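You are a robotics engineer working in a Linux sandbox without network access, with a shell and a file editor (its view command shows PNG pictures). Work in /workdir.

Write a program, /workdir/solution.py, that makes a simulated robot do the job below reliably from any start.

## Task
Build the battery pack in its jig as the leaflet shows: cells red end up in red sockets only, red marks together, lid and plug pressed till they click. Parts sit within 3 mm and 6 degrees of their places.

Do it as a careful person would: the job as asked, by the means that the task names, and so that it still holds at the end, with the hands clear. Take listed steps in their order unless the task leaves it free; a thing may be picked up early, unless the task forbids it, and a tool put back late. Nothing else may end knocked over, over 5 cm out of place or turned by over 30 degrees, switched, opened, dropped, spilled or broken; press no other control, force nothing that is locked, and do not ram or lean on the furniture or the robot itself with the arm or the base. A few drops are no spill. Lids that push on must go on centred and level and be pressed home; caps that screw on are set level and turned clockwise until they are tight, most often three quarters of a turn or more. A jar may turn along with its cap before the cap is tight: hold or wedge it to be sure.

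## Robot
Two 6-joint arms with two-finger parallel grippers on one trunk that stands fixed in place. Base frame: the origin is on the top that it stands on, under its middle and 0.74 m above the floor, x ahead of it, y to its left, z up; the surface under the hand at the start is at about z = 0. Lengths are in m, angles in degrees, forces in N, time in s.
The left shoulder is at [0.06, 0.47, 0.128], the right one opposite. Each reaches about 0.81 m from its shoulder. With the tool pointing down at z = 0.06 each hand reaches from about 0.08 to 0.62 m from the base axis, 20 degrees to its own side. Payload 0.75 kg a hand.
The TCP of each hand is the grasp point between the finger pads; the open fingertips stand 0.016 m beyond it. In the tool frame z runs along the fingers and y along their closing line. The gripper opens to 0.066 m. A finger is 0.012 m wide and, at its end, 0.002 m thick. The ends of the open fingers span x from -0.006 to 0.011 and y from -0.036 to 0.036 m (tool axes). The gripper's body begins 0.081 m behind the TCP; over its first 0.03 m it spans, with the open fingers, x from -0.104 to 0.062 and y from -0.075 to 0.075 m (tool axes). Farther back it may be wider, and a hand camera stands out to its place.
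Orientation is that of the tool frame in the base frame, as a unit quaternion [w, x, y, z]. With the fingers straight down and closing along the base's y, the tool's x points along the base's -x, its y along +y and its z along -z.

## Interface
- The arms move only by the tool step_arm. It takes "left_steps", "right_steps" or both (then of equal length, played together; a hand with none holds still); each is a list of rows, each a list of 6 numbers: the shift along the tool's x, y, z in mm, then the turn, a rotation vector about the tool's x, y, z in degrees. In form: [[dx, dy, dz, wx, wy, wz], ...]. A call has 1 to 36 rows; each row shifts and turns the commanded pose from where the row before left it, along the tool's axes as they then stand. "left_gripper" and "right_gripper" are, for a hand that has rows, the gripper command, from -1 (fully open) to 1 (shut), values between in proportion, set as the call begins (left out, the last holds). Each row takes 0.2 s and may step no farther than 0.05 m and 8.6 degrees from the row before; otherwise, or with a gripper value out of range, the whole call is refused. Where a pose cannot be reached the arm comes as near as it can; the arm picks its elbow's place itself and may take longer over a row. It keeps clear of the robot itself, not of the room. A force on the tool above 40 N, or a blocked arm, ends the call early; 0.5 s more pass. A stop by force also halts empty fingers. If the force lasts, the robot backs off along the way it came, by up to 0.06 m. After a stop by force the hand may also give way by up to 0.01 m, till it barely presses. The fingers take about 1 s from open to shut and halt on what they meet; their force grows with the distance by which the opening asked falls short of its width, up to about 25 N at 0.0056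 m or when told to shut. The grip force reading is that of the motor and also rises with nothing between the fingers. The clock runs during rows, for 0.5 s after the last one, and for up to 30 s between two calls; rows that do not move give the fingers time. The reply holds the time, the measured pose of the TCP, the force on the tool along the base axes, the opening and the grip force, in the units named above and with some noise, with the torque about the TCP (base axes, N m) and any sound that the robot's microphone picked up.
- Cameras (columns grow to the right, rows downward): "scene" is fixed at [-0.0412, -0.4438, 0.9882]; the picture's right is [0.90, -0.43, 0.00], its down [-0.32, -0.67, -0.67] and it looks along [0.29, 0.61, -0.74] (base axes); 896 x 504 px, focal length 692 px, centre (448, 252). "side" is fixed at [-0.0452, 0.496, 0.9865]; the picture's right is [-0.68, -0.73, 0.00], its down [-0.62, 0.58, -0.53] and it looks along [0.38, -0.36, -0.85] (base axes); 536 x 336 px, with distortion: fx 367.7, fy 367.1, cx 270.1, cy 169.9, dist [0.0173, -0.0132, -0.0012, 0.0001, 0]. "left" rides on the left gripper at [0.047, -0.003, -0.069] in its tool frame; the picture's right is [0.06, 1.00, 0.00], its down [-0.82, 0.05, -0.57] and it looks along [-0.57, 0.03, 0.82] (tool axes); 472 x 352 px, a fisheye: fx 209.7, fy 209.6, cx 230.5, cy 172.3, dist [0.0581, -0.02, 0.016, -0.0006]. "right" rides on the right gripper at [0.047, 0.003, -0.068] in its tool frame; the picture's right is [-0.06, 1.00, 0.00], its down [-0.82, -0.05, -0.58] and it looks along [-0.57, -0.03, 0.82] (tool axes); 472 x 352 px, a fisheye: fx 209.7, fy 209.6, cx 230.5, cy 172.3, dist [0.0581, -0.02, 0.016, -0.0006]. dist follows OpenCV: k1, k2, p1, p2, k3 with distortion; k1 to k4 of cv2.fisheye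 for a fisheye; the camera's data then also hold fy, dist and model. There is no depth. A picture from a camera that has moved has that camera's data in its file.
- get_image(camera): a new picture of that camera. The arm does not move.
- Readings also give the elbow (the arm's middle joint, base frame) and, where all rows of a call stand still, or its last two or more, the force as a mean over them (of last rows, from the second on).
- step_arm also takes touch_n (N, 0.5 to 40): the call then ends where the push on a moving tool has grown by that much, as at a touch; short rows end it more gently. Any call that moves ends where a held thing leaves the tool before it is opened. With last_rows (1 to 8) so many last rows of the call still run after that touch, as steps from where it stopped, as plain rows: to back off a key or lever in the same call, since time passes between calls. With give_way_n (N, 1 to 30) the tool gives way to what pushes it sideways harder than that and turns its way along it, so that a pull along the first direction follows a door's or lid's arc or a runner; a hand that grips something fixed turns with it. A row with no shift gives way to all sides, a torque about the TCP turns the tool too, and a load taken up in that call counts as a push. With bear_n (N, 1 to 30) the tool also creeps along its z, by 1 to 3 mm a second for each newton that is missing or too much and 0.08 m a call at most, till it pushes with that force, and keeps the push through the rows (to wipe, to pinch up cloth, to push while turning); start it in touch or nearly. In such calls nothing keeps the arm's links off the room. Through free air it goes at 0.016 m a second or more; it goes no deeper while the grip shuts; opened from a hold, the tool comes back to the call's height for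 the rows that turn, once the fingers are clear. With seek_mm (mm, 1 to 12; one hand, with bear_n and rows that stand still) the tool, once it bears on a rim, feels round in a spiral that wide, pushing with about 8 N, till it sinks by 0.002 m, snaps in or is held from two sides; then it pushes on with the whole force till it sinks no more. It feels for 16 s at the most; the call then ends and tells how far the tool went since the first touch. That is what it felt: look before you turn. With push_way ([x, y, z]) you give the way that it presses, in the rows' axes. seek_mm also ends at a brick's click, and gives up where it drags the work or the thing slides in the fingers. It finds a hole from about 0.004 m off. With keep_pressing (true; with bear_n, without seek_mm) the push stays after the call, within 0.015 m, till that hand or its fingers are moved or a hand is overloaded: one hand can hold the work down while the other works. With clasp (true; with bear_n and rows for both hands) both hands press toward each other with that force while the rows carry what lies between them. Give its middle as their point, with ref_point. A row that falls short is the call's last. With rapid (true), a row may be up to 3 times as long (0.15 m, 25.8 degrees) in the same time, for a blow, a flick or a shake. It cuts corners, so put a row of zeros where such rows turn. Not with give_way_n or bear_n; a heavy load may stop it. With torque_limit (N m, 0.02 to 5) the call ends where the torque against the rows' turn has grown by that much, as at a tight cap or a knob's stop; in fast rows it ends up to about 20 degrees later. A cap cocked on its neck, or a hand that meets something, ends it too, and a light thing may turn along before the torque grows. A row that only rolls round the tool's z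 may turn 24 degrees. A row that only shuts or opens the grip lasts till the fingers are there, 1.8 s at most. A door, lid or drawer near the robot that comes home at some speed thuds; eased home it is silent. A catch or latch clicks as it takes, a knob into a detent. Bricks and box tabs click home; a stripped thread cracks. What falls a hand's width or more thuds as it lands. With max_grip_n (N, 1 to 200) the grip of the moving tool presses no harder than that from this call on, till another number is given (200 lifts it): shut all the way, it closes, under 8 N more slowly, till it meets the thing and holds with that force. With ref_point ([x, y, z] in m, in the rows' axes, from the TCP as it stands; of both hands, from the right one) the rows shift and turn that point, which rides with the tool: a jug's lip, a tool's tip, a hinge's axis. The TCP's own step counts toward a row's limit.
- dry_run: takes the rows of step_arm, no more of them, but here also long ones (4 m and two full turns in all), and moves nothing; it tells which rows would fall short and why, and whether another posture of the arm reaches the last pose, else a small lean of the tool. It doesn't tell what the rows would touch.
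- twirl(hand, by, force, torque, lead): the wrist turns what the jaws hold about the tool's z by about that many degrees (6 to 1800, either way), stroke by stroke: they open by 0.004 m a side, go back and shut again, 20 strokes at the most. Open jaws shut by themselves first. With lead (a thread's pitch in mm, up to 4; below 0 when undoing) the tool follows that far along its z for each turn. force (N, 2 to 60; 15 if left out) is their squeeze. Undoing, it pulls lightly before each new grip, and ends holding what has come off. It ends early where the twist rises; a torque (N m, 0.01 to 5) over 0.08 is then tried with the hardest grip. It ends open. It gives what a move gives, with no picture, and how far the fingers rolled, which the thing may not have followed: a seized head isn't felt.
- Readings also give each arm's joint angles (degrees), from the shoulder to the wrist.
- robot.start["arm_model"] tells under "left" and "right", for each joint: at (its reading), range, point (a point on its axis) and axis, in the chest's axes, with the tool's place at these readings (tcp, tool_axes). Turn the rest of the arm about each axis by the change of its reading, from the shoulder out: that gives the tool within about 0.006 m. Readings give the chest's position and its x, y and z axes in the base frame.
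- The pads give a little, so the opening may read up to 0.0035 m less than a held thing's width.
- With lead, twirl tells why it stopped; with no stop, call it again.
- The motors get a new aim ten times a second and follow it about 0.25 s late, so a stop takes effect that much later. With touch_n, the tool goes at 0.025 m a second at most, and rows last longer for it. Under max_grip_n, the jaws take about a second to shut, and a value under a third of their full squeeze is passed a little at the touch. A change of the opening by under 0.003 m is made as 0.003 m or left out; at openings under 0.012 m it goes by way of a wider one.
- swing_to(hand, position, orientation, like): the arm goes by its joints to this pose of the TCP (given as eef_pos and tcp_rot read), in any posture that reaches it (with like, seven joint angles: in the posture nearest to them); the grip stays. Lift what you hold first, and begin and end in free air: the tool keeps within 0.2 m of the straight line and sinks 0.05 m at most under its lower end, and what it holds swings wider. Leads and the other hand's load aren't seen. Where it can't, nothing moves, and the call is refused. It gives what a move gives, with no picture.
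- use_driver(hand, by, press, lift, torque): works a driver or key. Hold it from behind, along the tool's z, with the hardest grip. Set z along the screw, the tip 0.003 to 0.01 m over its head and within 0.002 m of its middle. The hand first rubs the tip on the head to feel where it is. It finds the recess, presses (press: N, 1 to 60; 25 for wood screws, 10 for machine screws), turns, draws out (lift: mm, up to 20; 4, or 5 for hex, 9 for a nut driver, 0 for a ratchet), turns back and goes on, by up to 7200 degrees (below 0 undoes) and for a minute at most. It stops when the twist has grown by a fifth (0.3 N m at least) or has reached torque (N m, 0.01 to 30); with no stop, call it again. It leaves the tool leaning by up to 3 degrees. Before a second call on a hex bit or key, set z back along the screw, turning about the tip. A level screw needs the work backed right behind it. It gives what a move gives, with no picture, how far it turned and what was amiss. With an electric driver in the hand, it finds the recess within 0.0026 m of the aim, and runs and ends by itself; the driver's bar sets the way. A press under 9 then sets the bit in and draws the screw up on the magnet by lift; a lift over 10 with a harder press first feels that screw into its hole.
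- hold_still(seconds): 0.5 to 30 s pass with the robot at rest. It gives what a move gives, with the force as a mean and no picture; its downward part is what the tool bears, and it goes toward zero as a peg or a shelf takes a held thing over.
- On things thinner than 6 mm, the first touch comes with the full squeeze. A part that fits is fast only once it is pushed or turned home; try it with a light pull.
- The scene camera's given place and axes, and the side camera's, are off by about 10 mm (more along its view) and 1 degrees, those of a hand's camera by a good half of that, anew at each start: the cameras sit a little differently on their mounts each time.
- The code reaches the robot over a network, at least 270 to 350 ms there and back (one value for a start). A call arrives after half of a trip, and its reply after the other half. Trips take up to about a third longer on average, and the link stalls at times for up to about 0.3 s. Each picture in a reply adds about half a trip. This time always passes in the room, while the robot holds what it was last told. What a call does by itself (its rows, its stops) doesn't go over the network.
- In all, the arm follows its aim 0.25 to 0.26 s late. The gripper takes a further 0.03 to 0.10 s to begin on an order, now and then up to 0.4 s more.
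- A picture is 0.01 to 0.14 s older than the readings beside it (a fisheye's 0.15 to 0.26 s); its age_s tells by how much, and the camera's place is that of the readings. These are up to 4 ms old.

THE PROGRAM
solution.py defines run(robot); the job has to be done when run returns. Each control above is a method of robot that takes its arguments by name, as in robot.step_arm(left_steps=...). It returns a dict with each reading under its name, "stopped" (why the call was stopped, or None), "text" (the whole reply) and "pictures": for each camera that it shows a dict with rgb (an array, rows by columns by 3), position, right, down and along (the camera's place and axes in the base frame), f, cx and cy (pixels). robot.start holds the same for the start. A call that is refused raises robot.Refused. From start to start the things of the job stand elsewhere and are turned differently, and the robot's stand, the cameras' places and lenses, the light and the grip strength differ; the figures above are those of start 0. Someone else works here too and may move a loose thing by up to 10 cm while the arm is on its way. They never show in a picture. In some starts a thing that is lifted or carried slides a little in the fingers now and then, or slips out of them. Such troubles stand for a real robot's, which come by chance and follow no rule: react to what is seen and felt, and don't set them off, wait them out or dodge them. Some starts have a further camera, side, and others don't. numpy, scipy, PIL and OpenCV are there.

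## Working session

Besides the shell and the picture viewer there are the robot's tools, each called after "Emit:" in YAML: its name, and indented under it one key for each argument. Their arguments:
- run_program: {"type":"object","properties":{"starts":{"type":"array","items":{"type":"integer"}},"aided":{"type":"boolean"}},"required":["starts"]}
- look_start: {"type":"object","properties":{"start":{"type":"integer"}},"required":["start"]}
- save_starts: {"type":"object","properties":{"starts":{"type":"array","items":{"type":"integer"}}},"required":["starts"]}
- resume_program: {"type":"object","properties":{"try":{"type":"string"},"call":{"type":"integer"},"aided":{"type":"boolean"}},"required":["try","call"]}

Start 0 reads:
time: 0.0
left_eef_pos: [0.3166, 0.4829, 0.2407]
left_tcp_rot: [-0.006, 0.0, 1.0, 0.001]
left_ft_force: [-0.3, -0.7, 0.4]
left_ft_torque: [0.0, 0.04, 0.02]
left_opening: 0.066
left_gripper_force: 0.1
left_joint angles: [-2.8, -18.8, 0.0, 107.1, -0.1, 92.5, -2.8]
left_elbow: [0.02, 0.4679, 0.431]
right_eef_pos: [0.3952, -0.4707, 0.2033]
right_tcp_rot: [-0.008, 0.0, 1.0, -0.002]
right_ft_force: [-0.2, -0.2, 1.3]
right_ft_torque: [0.01, -0.01, -0.03]
right_opening: 0.066
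right_gripper_force: 0.1
right_joint angles: [-0.1, -3.8, 0.0, 99.2, -0.2, 85.5, -0.1]
right_elbow: [0.1001, -0.4701, 0.4309]
chest position: [0.0001, -0.0, 0.128]
chest axes: [[1.0, 0.0, 0.0], [0.0, 1.0, 0.0], [0.0, 0.0, 1.0]]
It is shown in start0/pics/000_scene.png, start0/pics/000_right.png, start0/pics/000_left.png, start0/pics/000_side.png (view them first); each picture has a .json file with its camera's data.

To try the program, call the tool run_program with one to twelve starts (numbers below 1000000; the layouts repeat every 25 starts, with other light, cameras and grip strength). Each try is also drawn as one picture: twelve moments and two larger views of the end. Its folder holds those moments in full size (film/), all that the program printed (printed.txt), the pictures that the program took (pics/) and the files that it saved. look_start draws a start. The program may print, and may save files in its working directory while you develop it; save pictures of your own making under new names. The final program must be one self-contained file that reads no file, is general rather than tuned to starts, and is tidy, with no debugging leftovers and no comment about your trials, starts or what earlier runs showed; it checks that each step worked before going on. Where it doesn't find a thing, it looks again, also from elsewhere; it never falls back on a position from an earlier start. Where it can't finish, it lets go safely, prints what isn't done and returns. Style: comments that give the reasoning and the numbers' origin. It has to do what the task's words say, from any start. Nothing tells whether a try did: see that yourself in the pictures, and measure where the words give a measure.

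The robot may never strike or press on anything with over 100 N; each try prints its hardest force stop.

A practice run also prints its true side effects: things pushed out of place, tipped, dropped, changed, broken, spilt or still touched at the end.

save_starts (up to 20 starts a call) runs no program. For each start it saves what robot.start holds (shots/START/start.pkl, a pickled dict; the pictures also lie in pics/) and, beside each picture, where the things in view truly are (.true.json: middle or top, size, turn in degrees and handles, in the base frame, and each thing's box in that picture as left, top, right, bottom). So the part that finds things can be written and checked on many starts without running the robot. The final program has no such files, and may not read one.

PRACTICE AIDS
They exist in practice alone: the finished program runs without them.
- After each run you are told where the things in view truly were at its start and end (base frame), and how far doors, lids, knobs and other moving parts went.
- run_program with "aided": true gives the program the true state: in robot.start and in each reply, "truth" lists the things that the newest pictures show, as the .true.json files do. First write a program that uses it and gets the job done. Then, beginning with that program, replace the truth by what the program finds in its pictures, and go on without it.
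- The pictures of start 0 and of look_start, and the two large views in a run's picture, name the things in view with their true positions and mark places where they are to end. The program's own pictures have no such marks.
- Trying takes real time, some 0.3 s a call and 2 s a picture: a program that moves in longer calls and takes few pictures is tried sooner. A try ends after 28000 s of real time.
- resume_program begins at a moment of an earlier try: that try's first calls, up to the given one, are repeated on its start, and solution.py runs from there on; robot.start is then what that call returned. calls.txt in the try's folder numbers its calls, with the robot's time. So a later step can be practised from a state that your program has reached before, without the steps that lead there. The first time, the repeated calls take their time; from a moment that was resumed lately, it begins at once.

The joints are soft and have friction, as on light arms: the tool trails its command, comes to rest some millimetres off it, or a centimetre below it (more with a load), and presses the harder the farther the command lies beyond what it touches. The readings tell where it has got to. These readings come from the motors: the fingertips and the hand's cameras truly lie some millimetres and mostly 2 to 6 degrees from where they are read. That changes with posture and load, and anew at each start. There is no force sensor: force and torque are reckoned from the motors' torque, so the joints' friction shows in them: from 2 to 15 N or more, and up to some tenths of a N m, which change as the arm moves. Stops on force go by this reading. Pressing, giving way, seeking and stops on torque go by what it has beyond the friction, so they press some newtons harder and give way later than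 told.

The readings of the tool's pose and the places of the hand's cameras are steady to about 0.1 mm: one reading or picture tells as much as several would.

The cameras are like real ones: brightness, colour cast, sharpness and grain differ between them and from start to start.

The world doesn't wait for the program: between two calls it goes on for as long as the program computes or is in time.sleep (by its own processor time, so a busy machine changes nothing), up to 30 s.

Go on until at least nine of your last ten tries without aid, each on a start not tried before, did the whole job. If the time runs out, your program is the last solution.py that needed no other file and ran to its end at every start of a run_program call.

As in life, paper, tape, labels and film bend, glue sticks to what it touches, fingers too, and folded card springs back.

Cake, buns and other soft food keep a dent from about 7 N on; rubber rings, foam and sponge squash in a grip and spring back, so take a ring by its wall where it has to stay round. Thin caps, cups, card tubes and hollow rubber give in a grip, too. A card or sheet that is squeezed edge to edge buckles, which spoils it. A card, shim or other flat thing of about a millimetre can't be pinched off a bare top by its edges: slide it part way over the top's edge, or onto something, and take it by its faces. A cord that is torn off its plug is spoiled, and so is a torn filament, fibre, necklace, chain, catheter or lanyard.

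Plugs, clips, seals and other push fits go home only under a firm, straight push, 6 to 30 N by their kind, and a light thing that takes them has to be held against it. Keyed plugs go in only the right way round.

```bash
cd /workdir; ls -laR . | head -50; cat start0/pics/*.json; nproc; free -g; python3 -c "import cv2, scipy, numpy; print(cv2.__version__, scipy.__version__, numpy.__version__)"; pip list 2>/dev/null
```

```text
.:
total 16
drwxr-xr-x  4 agent agent 4096 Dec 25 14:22 .
drwxr-xr-x 22 root  root  4096 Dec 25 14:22 ..
drwxr-xr-x  2 agent agent 4096 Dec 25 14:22 pics
drwxr-xr-x  3 agent agent 4096 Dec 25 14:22 start0

./pics:
total 8
drwxr-xr-x 2 agent agent 4096 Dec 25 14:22 .
drwxr-xr-x 4 agent agent 4096 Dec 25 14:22 ..

./start0:
total 12
drwxr-xr-x 3 agent agent 4096 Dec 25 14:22 .
drwxr-xr-x 4 agent agent 4096 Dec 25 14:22 ..
drwxr-xr-x 2 agent agent 4096 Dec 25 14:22 pics

./start0/pics:
total 1480
drwxr-xr-x 2 agent agent   4096 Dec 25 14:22 .
drwxr-xr-x 3 agent agent   4096 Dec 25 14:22 ..
-rw-r--r-- 1 agent agent    272 Jan  1  1970 000_left.json
-rw-r--r-- 1 agent agent 261365 Jan  1  1970 000_left.png
-rw-r--r-- 1 agent agent    274 Jan  1  1970 000_right.json
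-rw-r--r-- 1 agent agent 251646 Jan  1  1970 000_right.png
-rw-r--r-- 1 agent agent    200 Jan  1  1970 000_scene.json
-rw-r--r-- 1 agent agent 665509 Jan  1  1970 000_scene.png
-rw-r--r-- 1 agent agent    277 Jan  1  1970 000_side.json
-rw-r--r-- 1 agent agent 307083 Jan  1  1970 000_side.png
{"position": [0.2704, 0.4797, 0.3099], "right": [-0.0595, 0.9982, 0.0022], "down": [0.8235, 0.0479, 0.5653], "along": [0.5642, 0.0354, -0.8249], "f": 209.7, "cx": 230.5, "cy": 172.3, "fy": 209.6, "dist": [0.0581, -0.02, 0.016, -0.0006], "model": "fisheye", "age_s": 0.205}{"position": [0.3486, -0.4681, 0.2723], "right": [0.0604, 0.9982, -0.0037], "down": [0.8252, -0.0478, 0.5629], "along": [0.5617, -0.037, -0.8265], "f": 209.7, "cx": 230.5, "cy": 172.3, "fy": 209.6, "dist": [0.0581, -0.02, 0.016, -0.0006], "model": "fisheye", "age_s": 0.245}{"position": [-0.0412, -0.4438, 0.9882], "right": [0.9029, -0.4299, 0.0], "down": [-0.3185, -0.6689, -0.6716], "along": [0.2887, 0.6064, -0.7409], "f": 692.4, "cx": 448.0, "cy": 252.0, "age_s": 0.022}{"position": [-0.0452, 0.496, 0.9865], "right": [-0.6827, -0.7307, 0.0], "down": [-0.6217, 0.5808, -0.5255], "along": [0.384, -0.3587, -0.8508], "f": 367.7, "cx": 270.1, "cy": 169.9, "fy": 367.1, "dist": [0.0173, -0.0132, -0.0012, 0.0001, 0], "model": "radial", "age_s": 0.027}2
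               total        used        free      shared  buff/cache   available
Mem:               3           0           3           0           0           3
Swap:              0           0           0
4.12.0 1.16.1 2.3.5
```

View /workdir/start0/pics/000_scene.png

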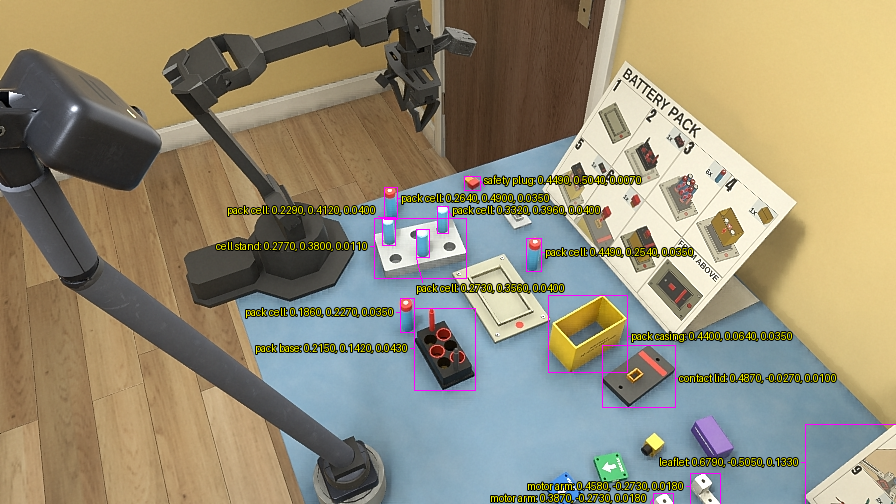

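View /workdir/start0/pics/000_right.png

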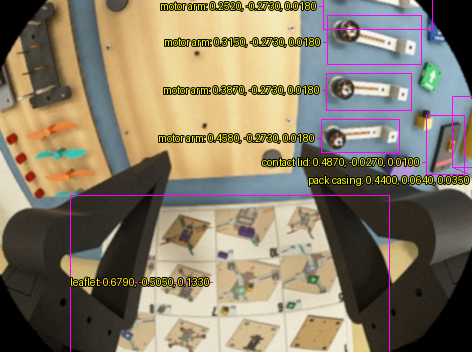

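View /workdir/start0/pics/000_left.png

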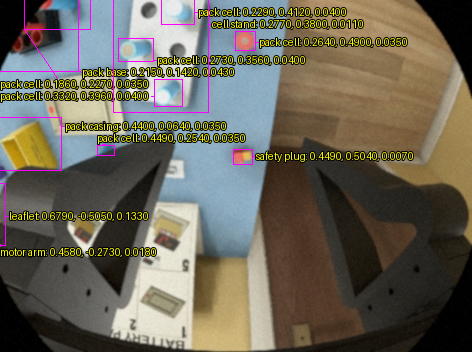

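View /workdir/start0/pics/000_side.png

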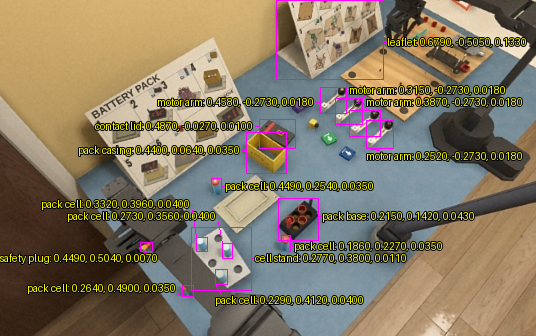

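Emit:
save_starts:
  starts: [0,1,2,3,4,5,6,7,8,9,10,11,12,13,14,15,16,17,18,19]

```text
shots/0: start.pkl, pics/000_scene.true.json, pics/000_right.true.json, pics/000_left.true.json, pics/000_side.true.json
shots/1: start.pkl, pics/000_scene.true.json, pics/000_right.true.json, pics/000_left.true.json, pics/000_side.true.json
shots/2: start.pkl, pics/000_scene.true.json, pics/000_right.true.json, pics/000_left.true.json, pics/000_side.true.json
shots/3: start.pkl, pics/000_scene.true.json, pics/000_right.true.json, pics/000_left.true.json, pics/000_side.true.json
shots/4: start.pkl, pics/000_scene.true.json, pics/000_right.true.json, pics/000_left.true.json, pics/000_side.true.json
shots/5: start.pkl, pics/000_scene.true.json, pics/000_right.true.json, pics/000_left.true.json, pics/000_side.true.json
shots/6: start.pkl, pics/000_scene.true.json, pics/000_right.true.json, pics/000_left.true.json, pics/000_side.true.json
shots/7: start.pkl, pics/000_scene.true.json, pics/000_right.true.json, pics/000_left.true.json, pics/000_side.true.json
shots/8: start.pkl, pics/000_scene.true.json, pics/000_right.true.json, pics/000_left.true.json, pics/000_side.true.json
shots/9: start.pkl, pics/000_scene.true.json, pics/000_right.true.json, pics/000_left.true.json, pics/000_side.true.json
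shots/10: start.pkl, pics/000_scene.true.json, pics/000_right.true.json, pics/000_left.true.json, pics/000_side.true.json
shots/11: start.pkl, pics/000_scene.true.json, pics/000_right.true.json, pics/000_left.true.json, pics/000_side.true.json
shots/12: start.pkl, pics/000_scene.true.json, pics/000_right.true.json, pics/000_left.true.json, pics/000_side.true.json
shots/13: start.pkl, pics/000_scene.true.json, pics/000_right.true.json, pics/000_left.true.json, pics/000_side.true.json
shots/14: start.pkl, pics/000_scene.true.json, pics/000_right.true.json, pics/000_left.true.json, pics/000_side.true.json
shots/15: start.pkl, pics/000_scene.true.json, pics/000_right.true.json, pics/000_left.true.json, pics/000_side.true.json
shots/16: start.pkl, pics/000_scene.true.json, pics/000_right.true.json, pics/000_left.true.json, pics/000_side.true.json
shots/17: start.pkl, pics/000_scene.true.json, pics/000_right.true.json, pics/000_left.true.json, pics/000_side.true.json
shots/18: start.pkl, pics/000_scene.true.json, pics/000_right.true.json, pics/000_left.true.json, pics/000_side.true.json
shots/19: start.pkl, pics/000_scene.true.json, pics/000_right.true.json, pics/000_left.true.json, pics/000_side.true.json
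```

Emit:
save_starts:
  starts: [20,21,22,23,24,25,26,27,28,29,30,31,32,33,34,35,36,37,38,39]

```text
shots/20: start.pkl, pics/000_scene.true.json, pics/000_right.true.json, pics/000_left.true.json, pics/000_side.true.json
shots/21: start.pkl, pics/000_scene.true.json, pics/000_right.true.json, pics/000_left.true.json, pics/000_side.true.json
shots/22: start.pkl, pics/000_scene.true.json, pics/000_right.true.json, pics/000_left.true.json, pics/000_side.true.json
shots/23: start.pkl, pics/000_scene.true.json, pics/000_right.true.json, pics/000_left.true.json, pics/000_side.true.json
shots/24: start.pkl, pics/000_scene.true.json, pics/000_right.true.json, pics/000_left.true.json, pics/000_side.true.json
shots/25: start.pkl, pics/000_scene.true.json, pics/000_right.true.json, pics/000_left.true.json, pics/000_side.true.json
shots/26: start.pkl, pics/000_scene.true.json, pics/000_right.true.json, pics/000_left.true.json, pics/000_side.true.json
shots/27: start.pkl, pics/000_scene.true.json, pics/000_right.true.json, pics/000_left.true.json, pics/000_side.true.json
shots/28: start.pkl, pics/000_scene.true.json, pics/000_right.true.json, pics/000_left.true.json, pics/000_side.true.json
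shots/29: start.pkl, pics/000_scene.true.json, pics/000_right.true.json, pics/000_left.true.json, pics/000_side.true.json
shots/30: start.pkl, pics/000_scene.true.json, pics/000_right.true.json, pics/000_left.true.json, pics/000_side.true.json
shots/31: start.pkl, pics/000_scene.true.json, pics/000_right.true.json, pics/000_left.true.json, pics/000_side.true.json
shots/32: start.pkl, pics/000_scene.true.json, pics/000_right.true.json, pics/000_left.true.json, pics/000_side.true.json
shots/33: start.pkl, pics/000_scene.true.json, pics/000_right.true.json, pics/000_left.true.json, pics/000_side.true.json
shots/34: start.pkl, pics/000_scene.true.json, pics/000_right.true.json, pics/000_left.true.json, pics/000_side.true.json
shots/35: start.pkl, pics/000_scene.true.json, pics/000_right.true.json, pics/000_left.true.json, pics/000_side.true.json
shots/36: start.pkl, pics/000_scene.true.json, pics/000_right.true.json, pics/000_left.true.json, pics/000_side.true.json
shots/37: start.pkl, pics/000_scene.true.json, pics/000_right.true.json, pics/000_left.true.json, pics/000_side.true.json
shots/38: start.pkl, pics/000_scene.true.json, pics/000_right.true.json, pics/000_left.true.json, pics/000_side.true.json
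shots/39: start.pkl, pics/000_scene.true.json, pics/000_right.true.json, pics/000_left.true.json, pics/000_side.true.json
```

```bash
cd /workdir; ls shots/0 shots/0/pics; cat shots/0/pics/000_scene.true.json; echo; cat shots/0/pics/000_side.true.json; python3 -c "
import pickle
d=pickle.load(open('shots/0/start.pkl','rb'))
for k,v in d.items():
    if k=='pictures':
        for c,p in v.items(): print(c,{a:(b if a!='rgb' else b.shape) for a,b in p.items()})
    else: print(k,':',v)
"
```

```text
shots/0:
pics
start.pkl

shots/0/pics:
000_left.json
000_left.png
000_left.true.json
000_right.json
000_right.png
000_right.true.json
000_scene.json
000_scene.png
000_scene.true.json
000_side.json
000_side.png
000_side.true.json
{"time_s": 0.0, "things": [{"name": "pack base", "centre": [0.215, 0.142, 0.043], "size": [0.108, 0.059, 0.086], "yaw": 91.0, "tilt": 0, "foot_top_z": [0.0, 0.086], "box": [414, 308, 475, 390]}, {"name": "pack cell", "centre": [0.186, 0.227, 0.035], "size": [0.021, 0.021, 0.07], "yaw": -143.0, "tilt": 0, "foot_top_z": [0.0, 0.07], "box": [400, 298, 414, 332]}, {"name": "pack cell", "centre": [0.229, 0.412, 0.04], "size": [0.021, 0.021, 0.07], "yaw": -99.0, "tilt": 180, "foot_top_z": [0.005, 0.075], "box": [382, 217, 395, 245]}, {"name": "pack cell", "centre": [0.264, 0.49, 0.035], "size": [0.021, 0.021, 0.07], "yaw": 26.0, "tilt": 0, "foot_top_z": [0.0, 0.07], "box": [384, 187, 397, 219]}, {"name": "pack cell", "centre": [0.273, 0.356, 0.04], "size": [0.021, 0.021, 0.07], "yaw": -99.0, "tilt": 180, "foot_top_z": [0.005, 0.075], "box": [416, 229, 429, 257]}, {"name": "pack cell", "centre": [0.449, 0.254, 0.035], "size": [0.021, 0.021, 0.07], "yaw": -2.0, "tilt": 0, "foot_top_z": [0.0, 0.07], "box": [526, 238, 541, 271]}, {"name": "pack cell", "centre":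 [0.332, 0.396, 0.04], "size": [0.021, 0.021, 0.07], "yaw": -99.0, "tilt": 180, "foot_top_z": [0.005, 0.075], "box": [437, 206, 448, 233]}, {"name": "pack casing", "centre": [0.44, 0.064, 0.035], "size": [0.108, 0.059, 0.07], "yaw": -172.0, "tilt": 0, "foot_top_z": [0.0, 0.07], "box": [548, 295, 627, 372]}, {"name": "contact lid", "centre": [0.487, -0.027, 0.01], "size": [0.108, 0.059, 0.02], "yaw": 11.0, "tilt": 0, "foot_top_z": [0.0, 0.02], "box": [602, 345, 675, 407]}, {"name": "safety plug", "centre": [0.449, 0.504, 0.007], "size": [0.022, 0.014, 0.03], "yaw": 15.0, "tilt": 90, "foot_top_z": [0.0, 0.014], "box": [464, 176, 480, 190]}, {"name": "cell stand", "centre": [0.277, 0.38, 0.011], "size": [0.096, 0.156, 0.022], "yaw": -99.0, "tilt": 0, "foot_top_z": [0.0, 0.022], "box": [374, 218, 466, 278]}, {"name": "motor arm", "centre": [0.387, -0.273, 0.018], "size": [0.124, 0.03, 0.036], "yaw": -89.0, "tilt": 0, "foot_top_z": [0.0, 0.037], "box": [653, 493, 673, 504]}, {"name": "motor arm", "centre": [0.458, -0.273, 0.018], "size": [0.124, 0.03, 0.036], "yaw": -86.0, "tilt": 0, "foot_top_z": [0.0, 0.037], "box": [690, 473, 720, 504]}, {"name": "motor arm", "centre": [0.315, -0.273, 0.018], "size": [0.124, 0.03, 0.036], "yaw": -93.0, "tilt": 0, "foot_top_z": [0.0, 0.037]}, {"name": "leaflet", "centre": [0.679, -0.505, 0.133], "size": [0.42, 0.193, 0.265], "yaw": -90.0, "tilt": 0, "foot_top_z": [0.0, 0.265], "box": [805, 424, 896, 504]}, {"name": "motor arm", "centre": [0.252, -0.273, 0.018], "size": [0.124, 0.03, 0.036], "yaw": -88.0, "tilt": 0, "foot_top_z": [0.0, 0.037]}]}
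{"time_s": 0.0, "things": [{"name": "pack base", "centre": [0.215, 0.142, 0.043], "size": [0.108, 0.059, 0.086], "yaw": 91.0, "tilt": 0, "foot_top_z": [0.0, 0.086], "box": [278, 198, 318, 240]}, {"name": "pack cell", "centre": [0.186, 0.227, 0.035], "size": [0.021, 0.021, 0.07], "yaw": -143.0, "tilt": 0, "foot_top_z": [0.0, 0.07], "box": [281, 235, 290, 251]}, {"name": "pack cell", "centre": [0.229, 0.412, 0.04], "size": [0.021, 0.021, 0.07], "yaw": -99.0, "tilt": 180, "foot_top_z": [0.005, 0.075], "box": [215, 269, 227, 284]}, {"name": "pack cell", "centre": [0.264, 0.49, 0.035], "size": [0.021, 0.021, 0.07], "yaw": 26.0, "tilt": 0, "foot_top_z": [0.0, 0.07], "box": [182, 285, 193, 296]}, {"name": "pack cell", "centre": [0.273, 0.356, 0.04], "size": [0.021, 0.021, 0.07], "yaw": -99.0, "tilt": 180, "foot_top_z": [0.005, 0.075], "box": [222, 243, 232, 258]}, {"name": "pack cell", "centre": [0.449, 0.254, 0.035], "size": [0.021, 0.021, 0.07], "yaw": -2.0, "tilt": 0, "foot_top_z": [0.0, 0.07], "box": [211, 178, 221, 195]}, {"name": "pack cell", "centre": [0.332, 0.396, 0.04], "size": [0.021, 0.021, 0.07], "yaw": -99.0, "tilt": 180, "foot_top_z": [0.005, 0.075], "box": [196, 237, 207, 251]}, {"name": "pack casing", "centre": [0.44, 0.064, 0.035], "size": [0.108, 0.059, 0.07], "yaw": -172.0, "tilt": 0, "foot_top_z": [0.0, 0.07], "box": [246, 132, 286, 173]}, {"name": "contact lid", "centre": [0.487, -0.027, 0.01], "size": [0.108, 0.059, 0.02], "yaw": 11.0, "tilt": 0, "foot_top_z": [0.0, 0.02], "box": [259, 119, 295, 148]}, {"name": "safety plug", "centre": [0.449, 0.504, 0.007], "size": [0.022, 0.014, 0.03], "yaw": 15.0, "tilt": 90, "foot_top_z": [0.0, 0.014], "box": [140, 242, 152, 251]}, {"name": "cell stand", "centre": [0.277, 0.38, 0.011], "size": [0.096, 0.156, 0.022], "yaw":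 -99.0, "tilt": 0, "foot_top_z": [0.0, 0.022], "box": [191, 227, 251, 290]}, {"name": "motor arm", "centre": [0.387, -0.273, 0.018], "size": [0.124, 0.03, 0.036], "yaw": -89.0, "tilt": 0, "foot_top_z": [0.0, 0.037], "box": [335, 98, 362, 124]}, {"name": "motor arm", "centre": [0.458, -0.273, 0.018], "size": [0.124, 0.03, 0.036], "yaw": -86.0, "tilt": 0, "foot_top_z": [0.0, 0.037], "box": [320, 87, 346, 113]}, {"name": "motor arm", "centre": [0.315, -0.273, 0.018], "size": [0.124, 0.03, 0.036], "yaw": -93.0, "tilt": 0, "foot_top_z": [0.0, 0.037], "box": [349, 110, 380, 136]}, {"name": "leaflet", "centre": [0.679, -0.505, 0.133], "size": [0.42, 0.193, 0.265], "yaw": -90.0, "tilt": 0, "foot_top_z": [0.0, 0.265], "box": [276, 0, 383, 79]}, {"name": "motor arm", "centre": [0.252, -0.273, 0.018], "size": [0.124, 0.03, 0.036], "yaw": -88.0, "tilt": 0, "foot_top_z": [0.0, 0.037], "box": [366, 120, 393, 148]}]}stopped : None
text : time: 0.0
left_eef_pos: [0.3166, 0.4829, 0.2407]
left_tcp_rot: [-0.006, 0.0, 1.0, 0.001]
left_ft_force: [-0.3, -0.7, 0.4]
left_ft_torque: [0.0, 0.04, 0.02]
left_opening: 0.066
left_gripper_force: 0.1
left_joint angles: [-2.8, -18.8, 0.0, 107.1, -0.1, 92.5, -2.8]
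left_elbow: [0.02, 0.4679, 0.431]
right_eef_pos: [0.3952, -0.4707, 0.2033]
right_tcp_rot: [-0.008, 0.0, 1.0, -0.002]
right_ft_force: [-0.2, -0.2, 1.3]
right_ft_torque: [0.01, -0.01, -0.03]
right_opening: 0.066
right_gripper_force: 0.1
right_joint angles: [-0.1, -3.8, 0.0, 99.2, -0.2, 85.5, -0.1]
right_elbow: [0.1001, -0.4701, 0.4309]
chest position: [0.0001, -0.0, 0.128]
chest axes: [[1.0, 0.0, 0.0], [0.0, 1.0, 0.0], [0.0, 0.0, 1.0]]
time : 0.0
left_eef_pos : [0.3166, 0.4829, 0.2407]
left_tcp_rot : [-0.006, 0.0, 1.0, 0.001]
left_ft_force : [-0.3, -0.7, 0.4]
left_ft_torque : [0.0, 0.04, 0.02]
left_opening : 0.066
left_gripper_force : 0.1
left_joint angles : [-2.8, -18.8, 0.0, 107.1, -0.1, 92.5, -2.8]
left_elbow : [0.02, 0.4679, 0.431]
right_eef_pos : [0.3952, -0.4707, 0.2033]
right_tcp_rot : [-0.008, 0.0, 1.0, -0.002]
right_ft_force : [-0.2, -0.2, 1.3]
right_ft_torque : [0.01, -0.01, -0.03]
right_opening : 0.066
right_gripper_force : 0.1
right_joint angles : [-0.1, -3.8, 0.0, 99.2, -0.2, 85.5, -0.1]
right_elbow : [0.1001, -0.4701, 0.4309]
chest position : [0.0001, -0.0, 0.128]
chest axes : [[1.0, 0.0, 0.0], [0.0, 1.0, 0.0], [0.0, 0.0, 1.0]]
scene {'position': array([-0.0412, -0.4438,  0.9882]), 'right': array([ 0.9029, -0.4299,  0.    ]), 'down': array([-0.3185, -0.6689, -0.6716]), 'along': array([ 0.2887,  0.6064, -0.7409]), 'f': 692.4, 'cx': 448.0, 'cy': 252.0, 'age_s': 0.022, 'rgb': (504, 896, 3)}
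right {'position': array([ 0.3486, -0.4681,  0.2723]), 'right': array([ 0.0604,  0.9982, -0.0037]), 'down': array([ 0.8252, -0.0478,  0.5629]), 'along': array([ 0.5617, -0.037 , -0.8265]), 'f': 209.7, 'cx': 230.5, 'cy': 172.3, 'fy': 209.6, 'dist': array([ 0.0581, -0.02  ,  0.016 , -0.0006]), 'model': 'fisheye', 'age_s': 0.245, 'rgb': (352, 472, 3)}
left {'position': array([0.2704, 0.4797, 0.3099]), 'right': array([-0.0595,  0.9982,  0.0022]), 'down': array([0.8235, 0.0479, 0.5653]), 'along': array([ 0.5642,  0.0354, -0.8249]), 'f': 209.7, 'cx': 230.5, 'cy': 172.3, 'fy': 209.6, 'dist': array([ 0.0581, -0.02  ,  0.016 , -0.0006]), 'model': 'fisheye', 'age_s': 0.205, 'rgb': (352, 472, 3)}
side {'position': array([-0.0452,  0.496 ,  0.9865]), 'right': array([-0.6827, -0.7307,  0.    ]), 'down': array([-0.6217,  0.5808, -0.5255]), 'along': array([ 0.384 , -0.3587, -0.8508]), 'f': 367.7, 'cx': 270.1, 'cy': 169.9, 'fy': 367.1, 'dist': array([ 0.0173, -0.0132, -0.0012,  0.0001,  0.    ]), 'model': 'radial', 'age_s': 0.027, 'rgb': (336, 536, 3)}
arm_model : {'left': {'at': [-2.78, -18.81, 0.0, 107.09, -0.11, 92.48, -2.83], 'range': [[-175.0, 175.0], [-104.0, 70.0], [0.0, 0.0], [2.0, 178.0], [-175.0, 175.0], [-105.0, 126.0], [-175.0, 175.0]], 'point': [[0.06, 0.47, -0.048], [0.06, 0.47, 0.0], [0.06, 0.47, 0.0], [0.0197, 0.468, 0.3032], [0.2193, 0.4778, 0.3092], [0.3192, 0.4826, 0.3122], [0.3178, 0.4827, 0.2075]], 'axis': [[0.0, 0.0, -1.0], [-0.0486, 0.9988, 0.0], [0.0, 0.0, 0.0], [-0.0486, 0.9988, 0.0], [-0.9984, -0.0486, -0.0301], [-0.0486, 0.9988, 0.002], [0.0133, -0.0013, 0.9999]], 'slides': [False, False, False, False, False, False, False], 'tcp': [0.3166, 0.4829, 0.1125], 'tool_axes': [[-0.9999, -0.0002, 0.0125], [-0.0001, 1.0, 0.0013], [-0.0125, 0.0013, -0.9999]]}, 'right':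 {'at': [-0.05, -3.77, 0.0, 99.2, -0.16, 85.51, -0.07], 'range': [[-175.0, 175.0], [-104.0, 70.0], [0.0, 0.0], [2.0, 178.0], [-175.0, 175.0], [-105.0, 126.0], [-175.0, 175.0]], 'point': [[0.06, -0.47, -0.048], [0.06, -0.47, 0.0], [0.06, -0.47, 0.0], [0.0997, -0.47, 0.3033], [0.2988, -0.4702, 0.2844], [0.3983, -0.4703, 0.2749], [0.3966, -0.4706, 0.1702]], 'axis': [[0.0, 0.0, 1.0], [0.0009, 1.0, 0.0], [0.0, 0.0, 0.0], [0.0009, 1.0, 0.0], [0.9955, -0.0009, -0.0945], [0.0006, 1.0, -0.0027], [-0.0163, -0.0027, -0.9999]], 'slides': [False, False, False, False, False, False, False], 'tcp': [0.3952, -0.4709, 0.0752], 'tool_axes': [[-0.9999, 0.0003, 0.0155], [0.0003, 1.0, -0.0027], [-0.0155, -0.0027, -0.9999]]}}
```

```bash
cd /workdir; python3 -c "
import cv2, numpy as np
ims=[cv2.imread(f'shots/{i}/pics/000_scene.png') for i in range(25)]
print([im.shape for im in ims])
for k in range(0,24,6):
    t=[cv2.resize(im,(896,504)) for im in ims[k:k+6]]
    cv2.imwrite(f'/tmp/m{k}.png',np.vstack([np.hstack(t[j:j+2]) for j in (0,2,4)]))
"
```

```text
[(504, 896, 3), (504, 896, 3), (504, 896, 3), (504, 896, 3), (504, 896, 3), (504, 896, 3), (504, 896, 3), (504, 896, 3), (504, 896, 3), (504, 896, 3), (504, 896, 3), (504, 896, 3), (504, 896, 3), (504, 896, 3), (504, 896, 3), (504, 896, 3), (504, 896, 3), (504, 896, 3), (504, 896, 3), (504, 896, 3), (504, 896, 3), (504, 896, 3), (504, 896, 3), (504, 896, 3), (504, 896, 3)]
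```

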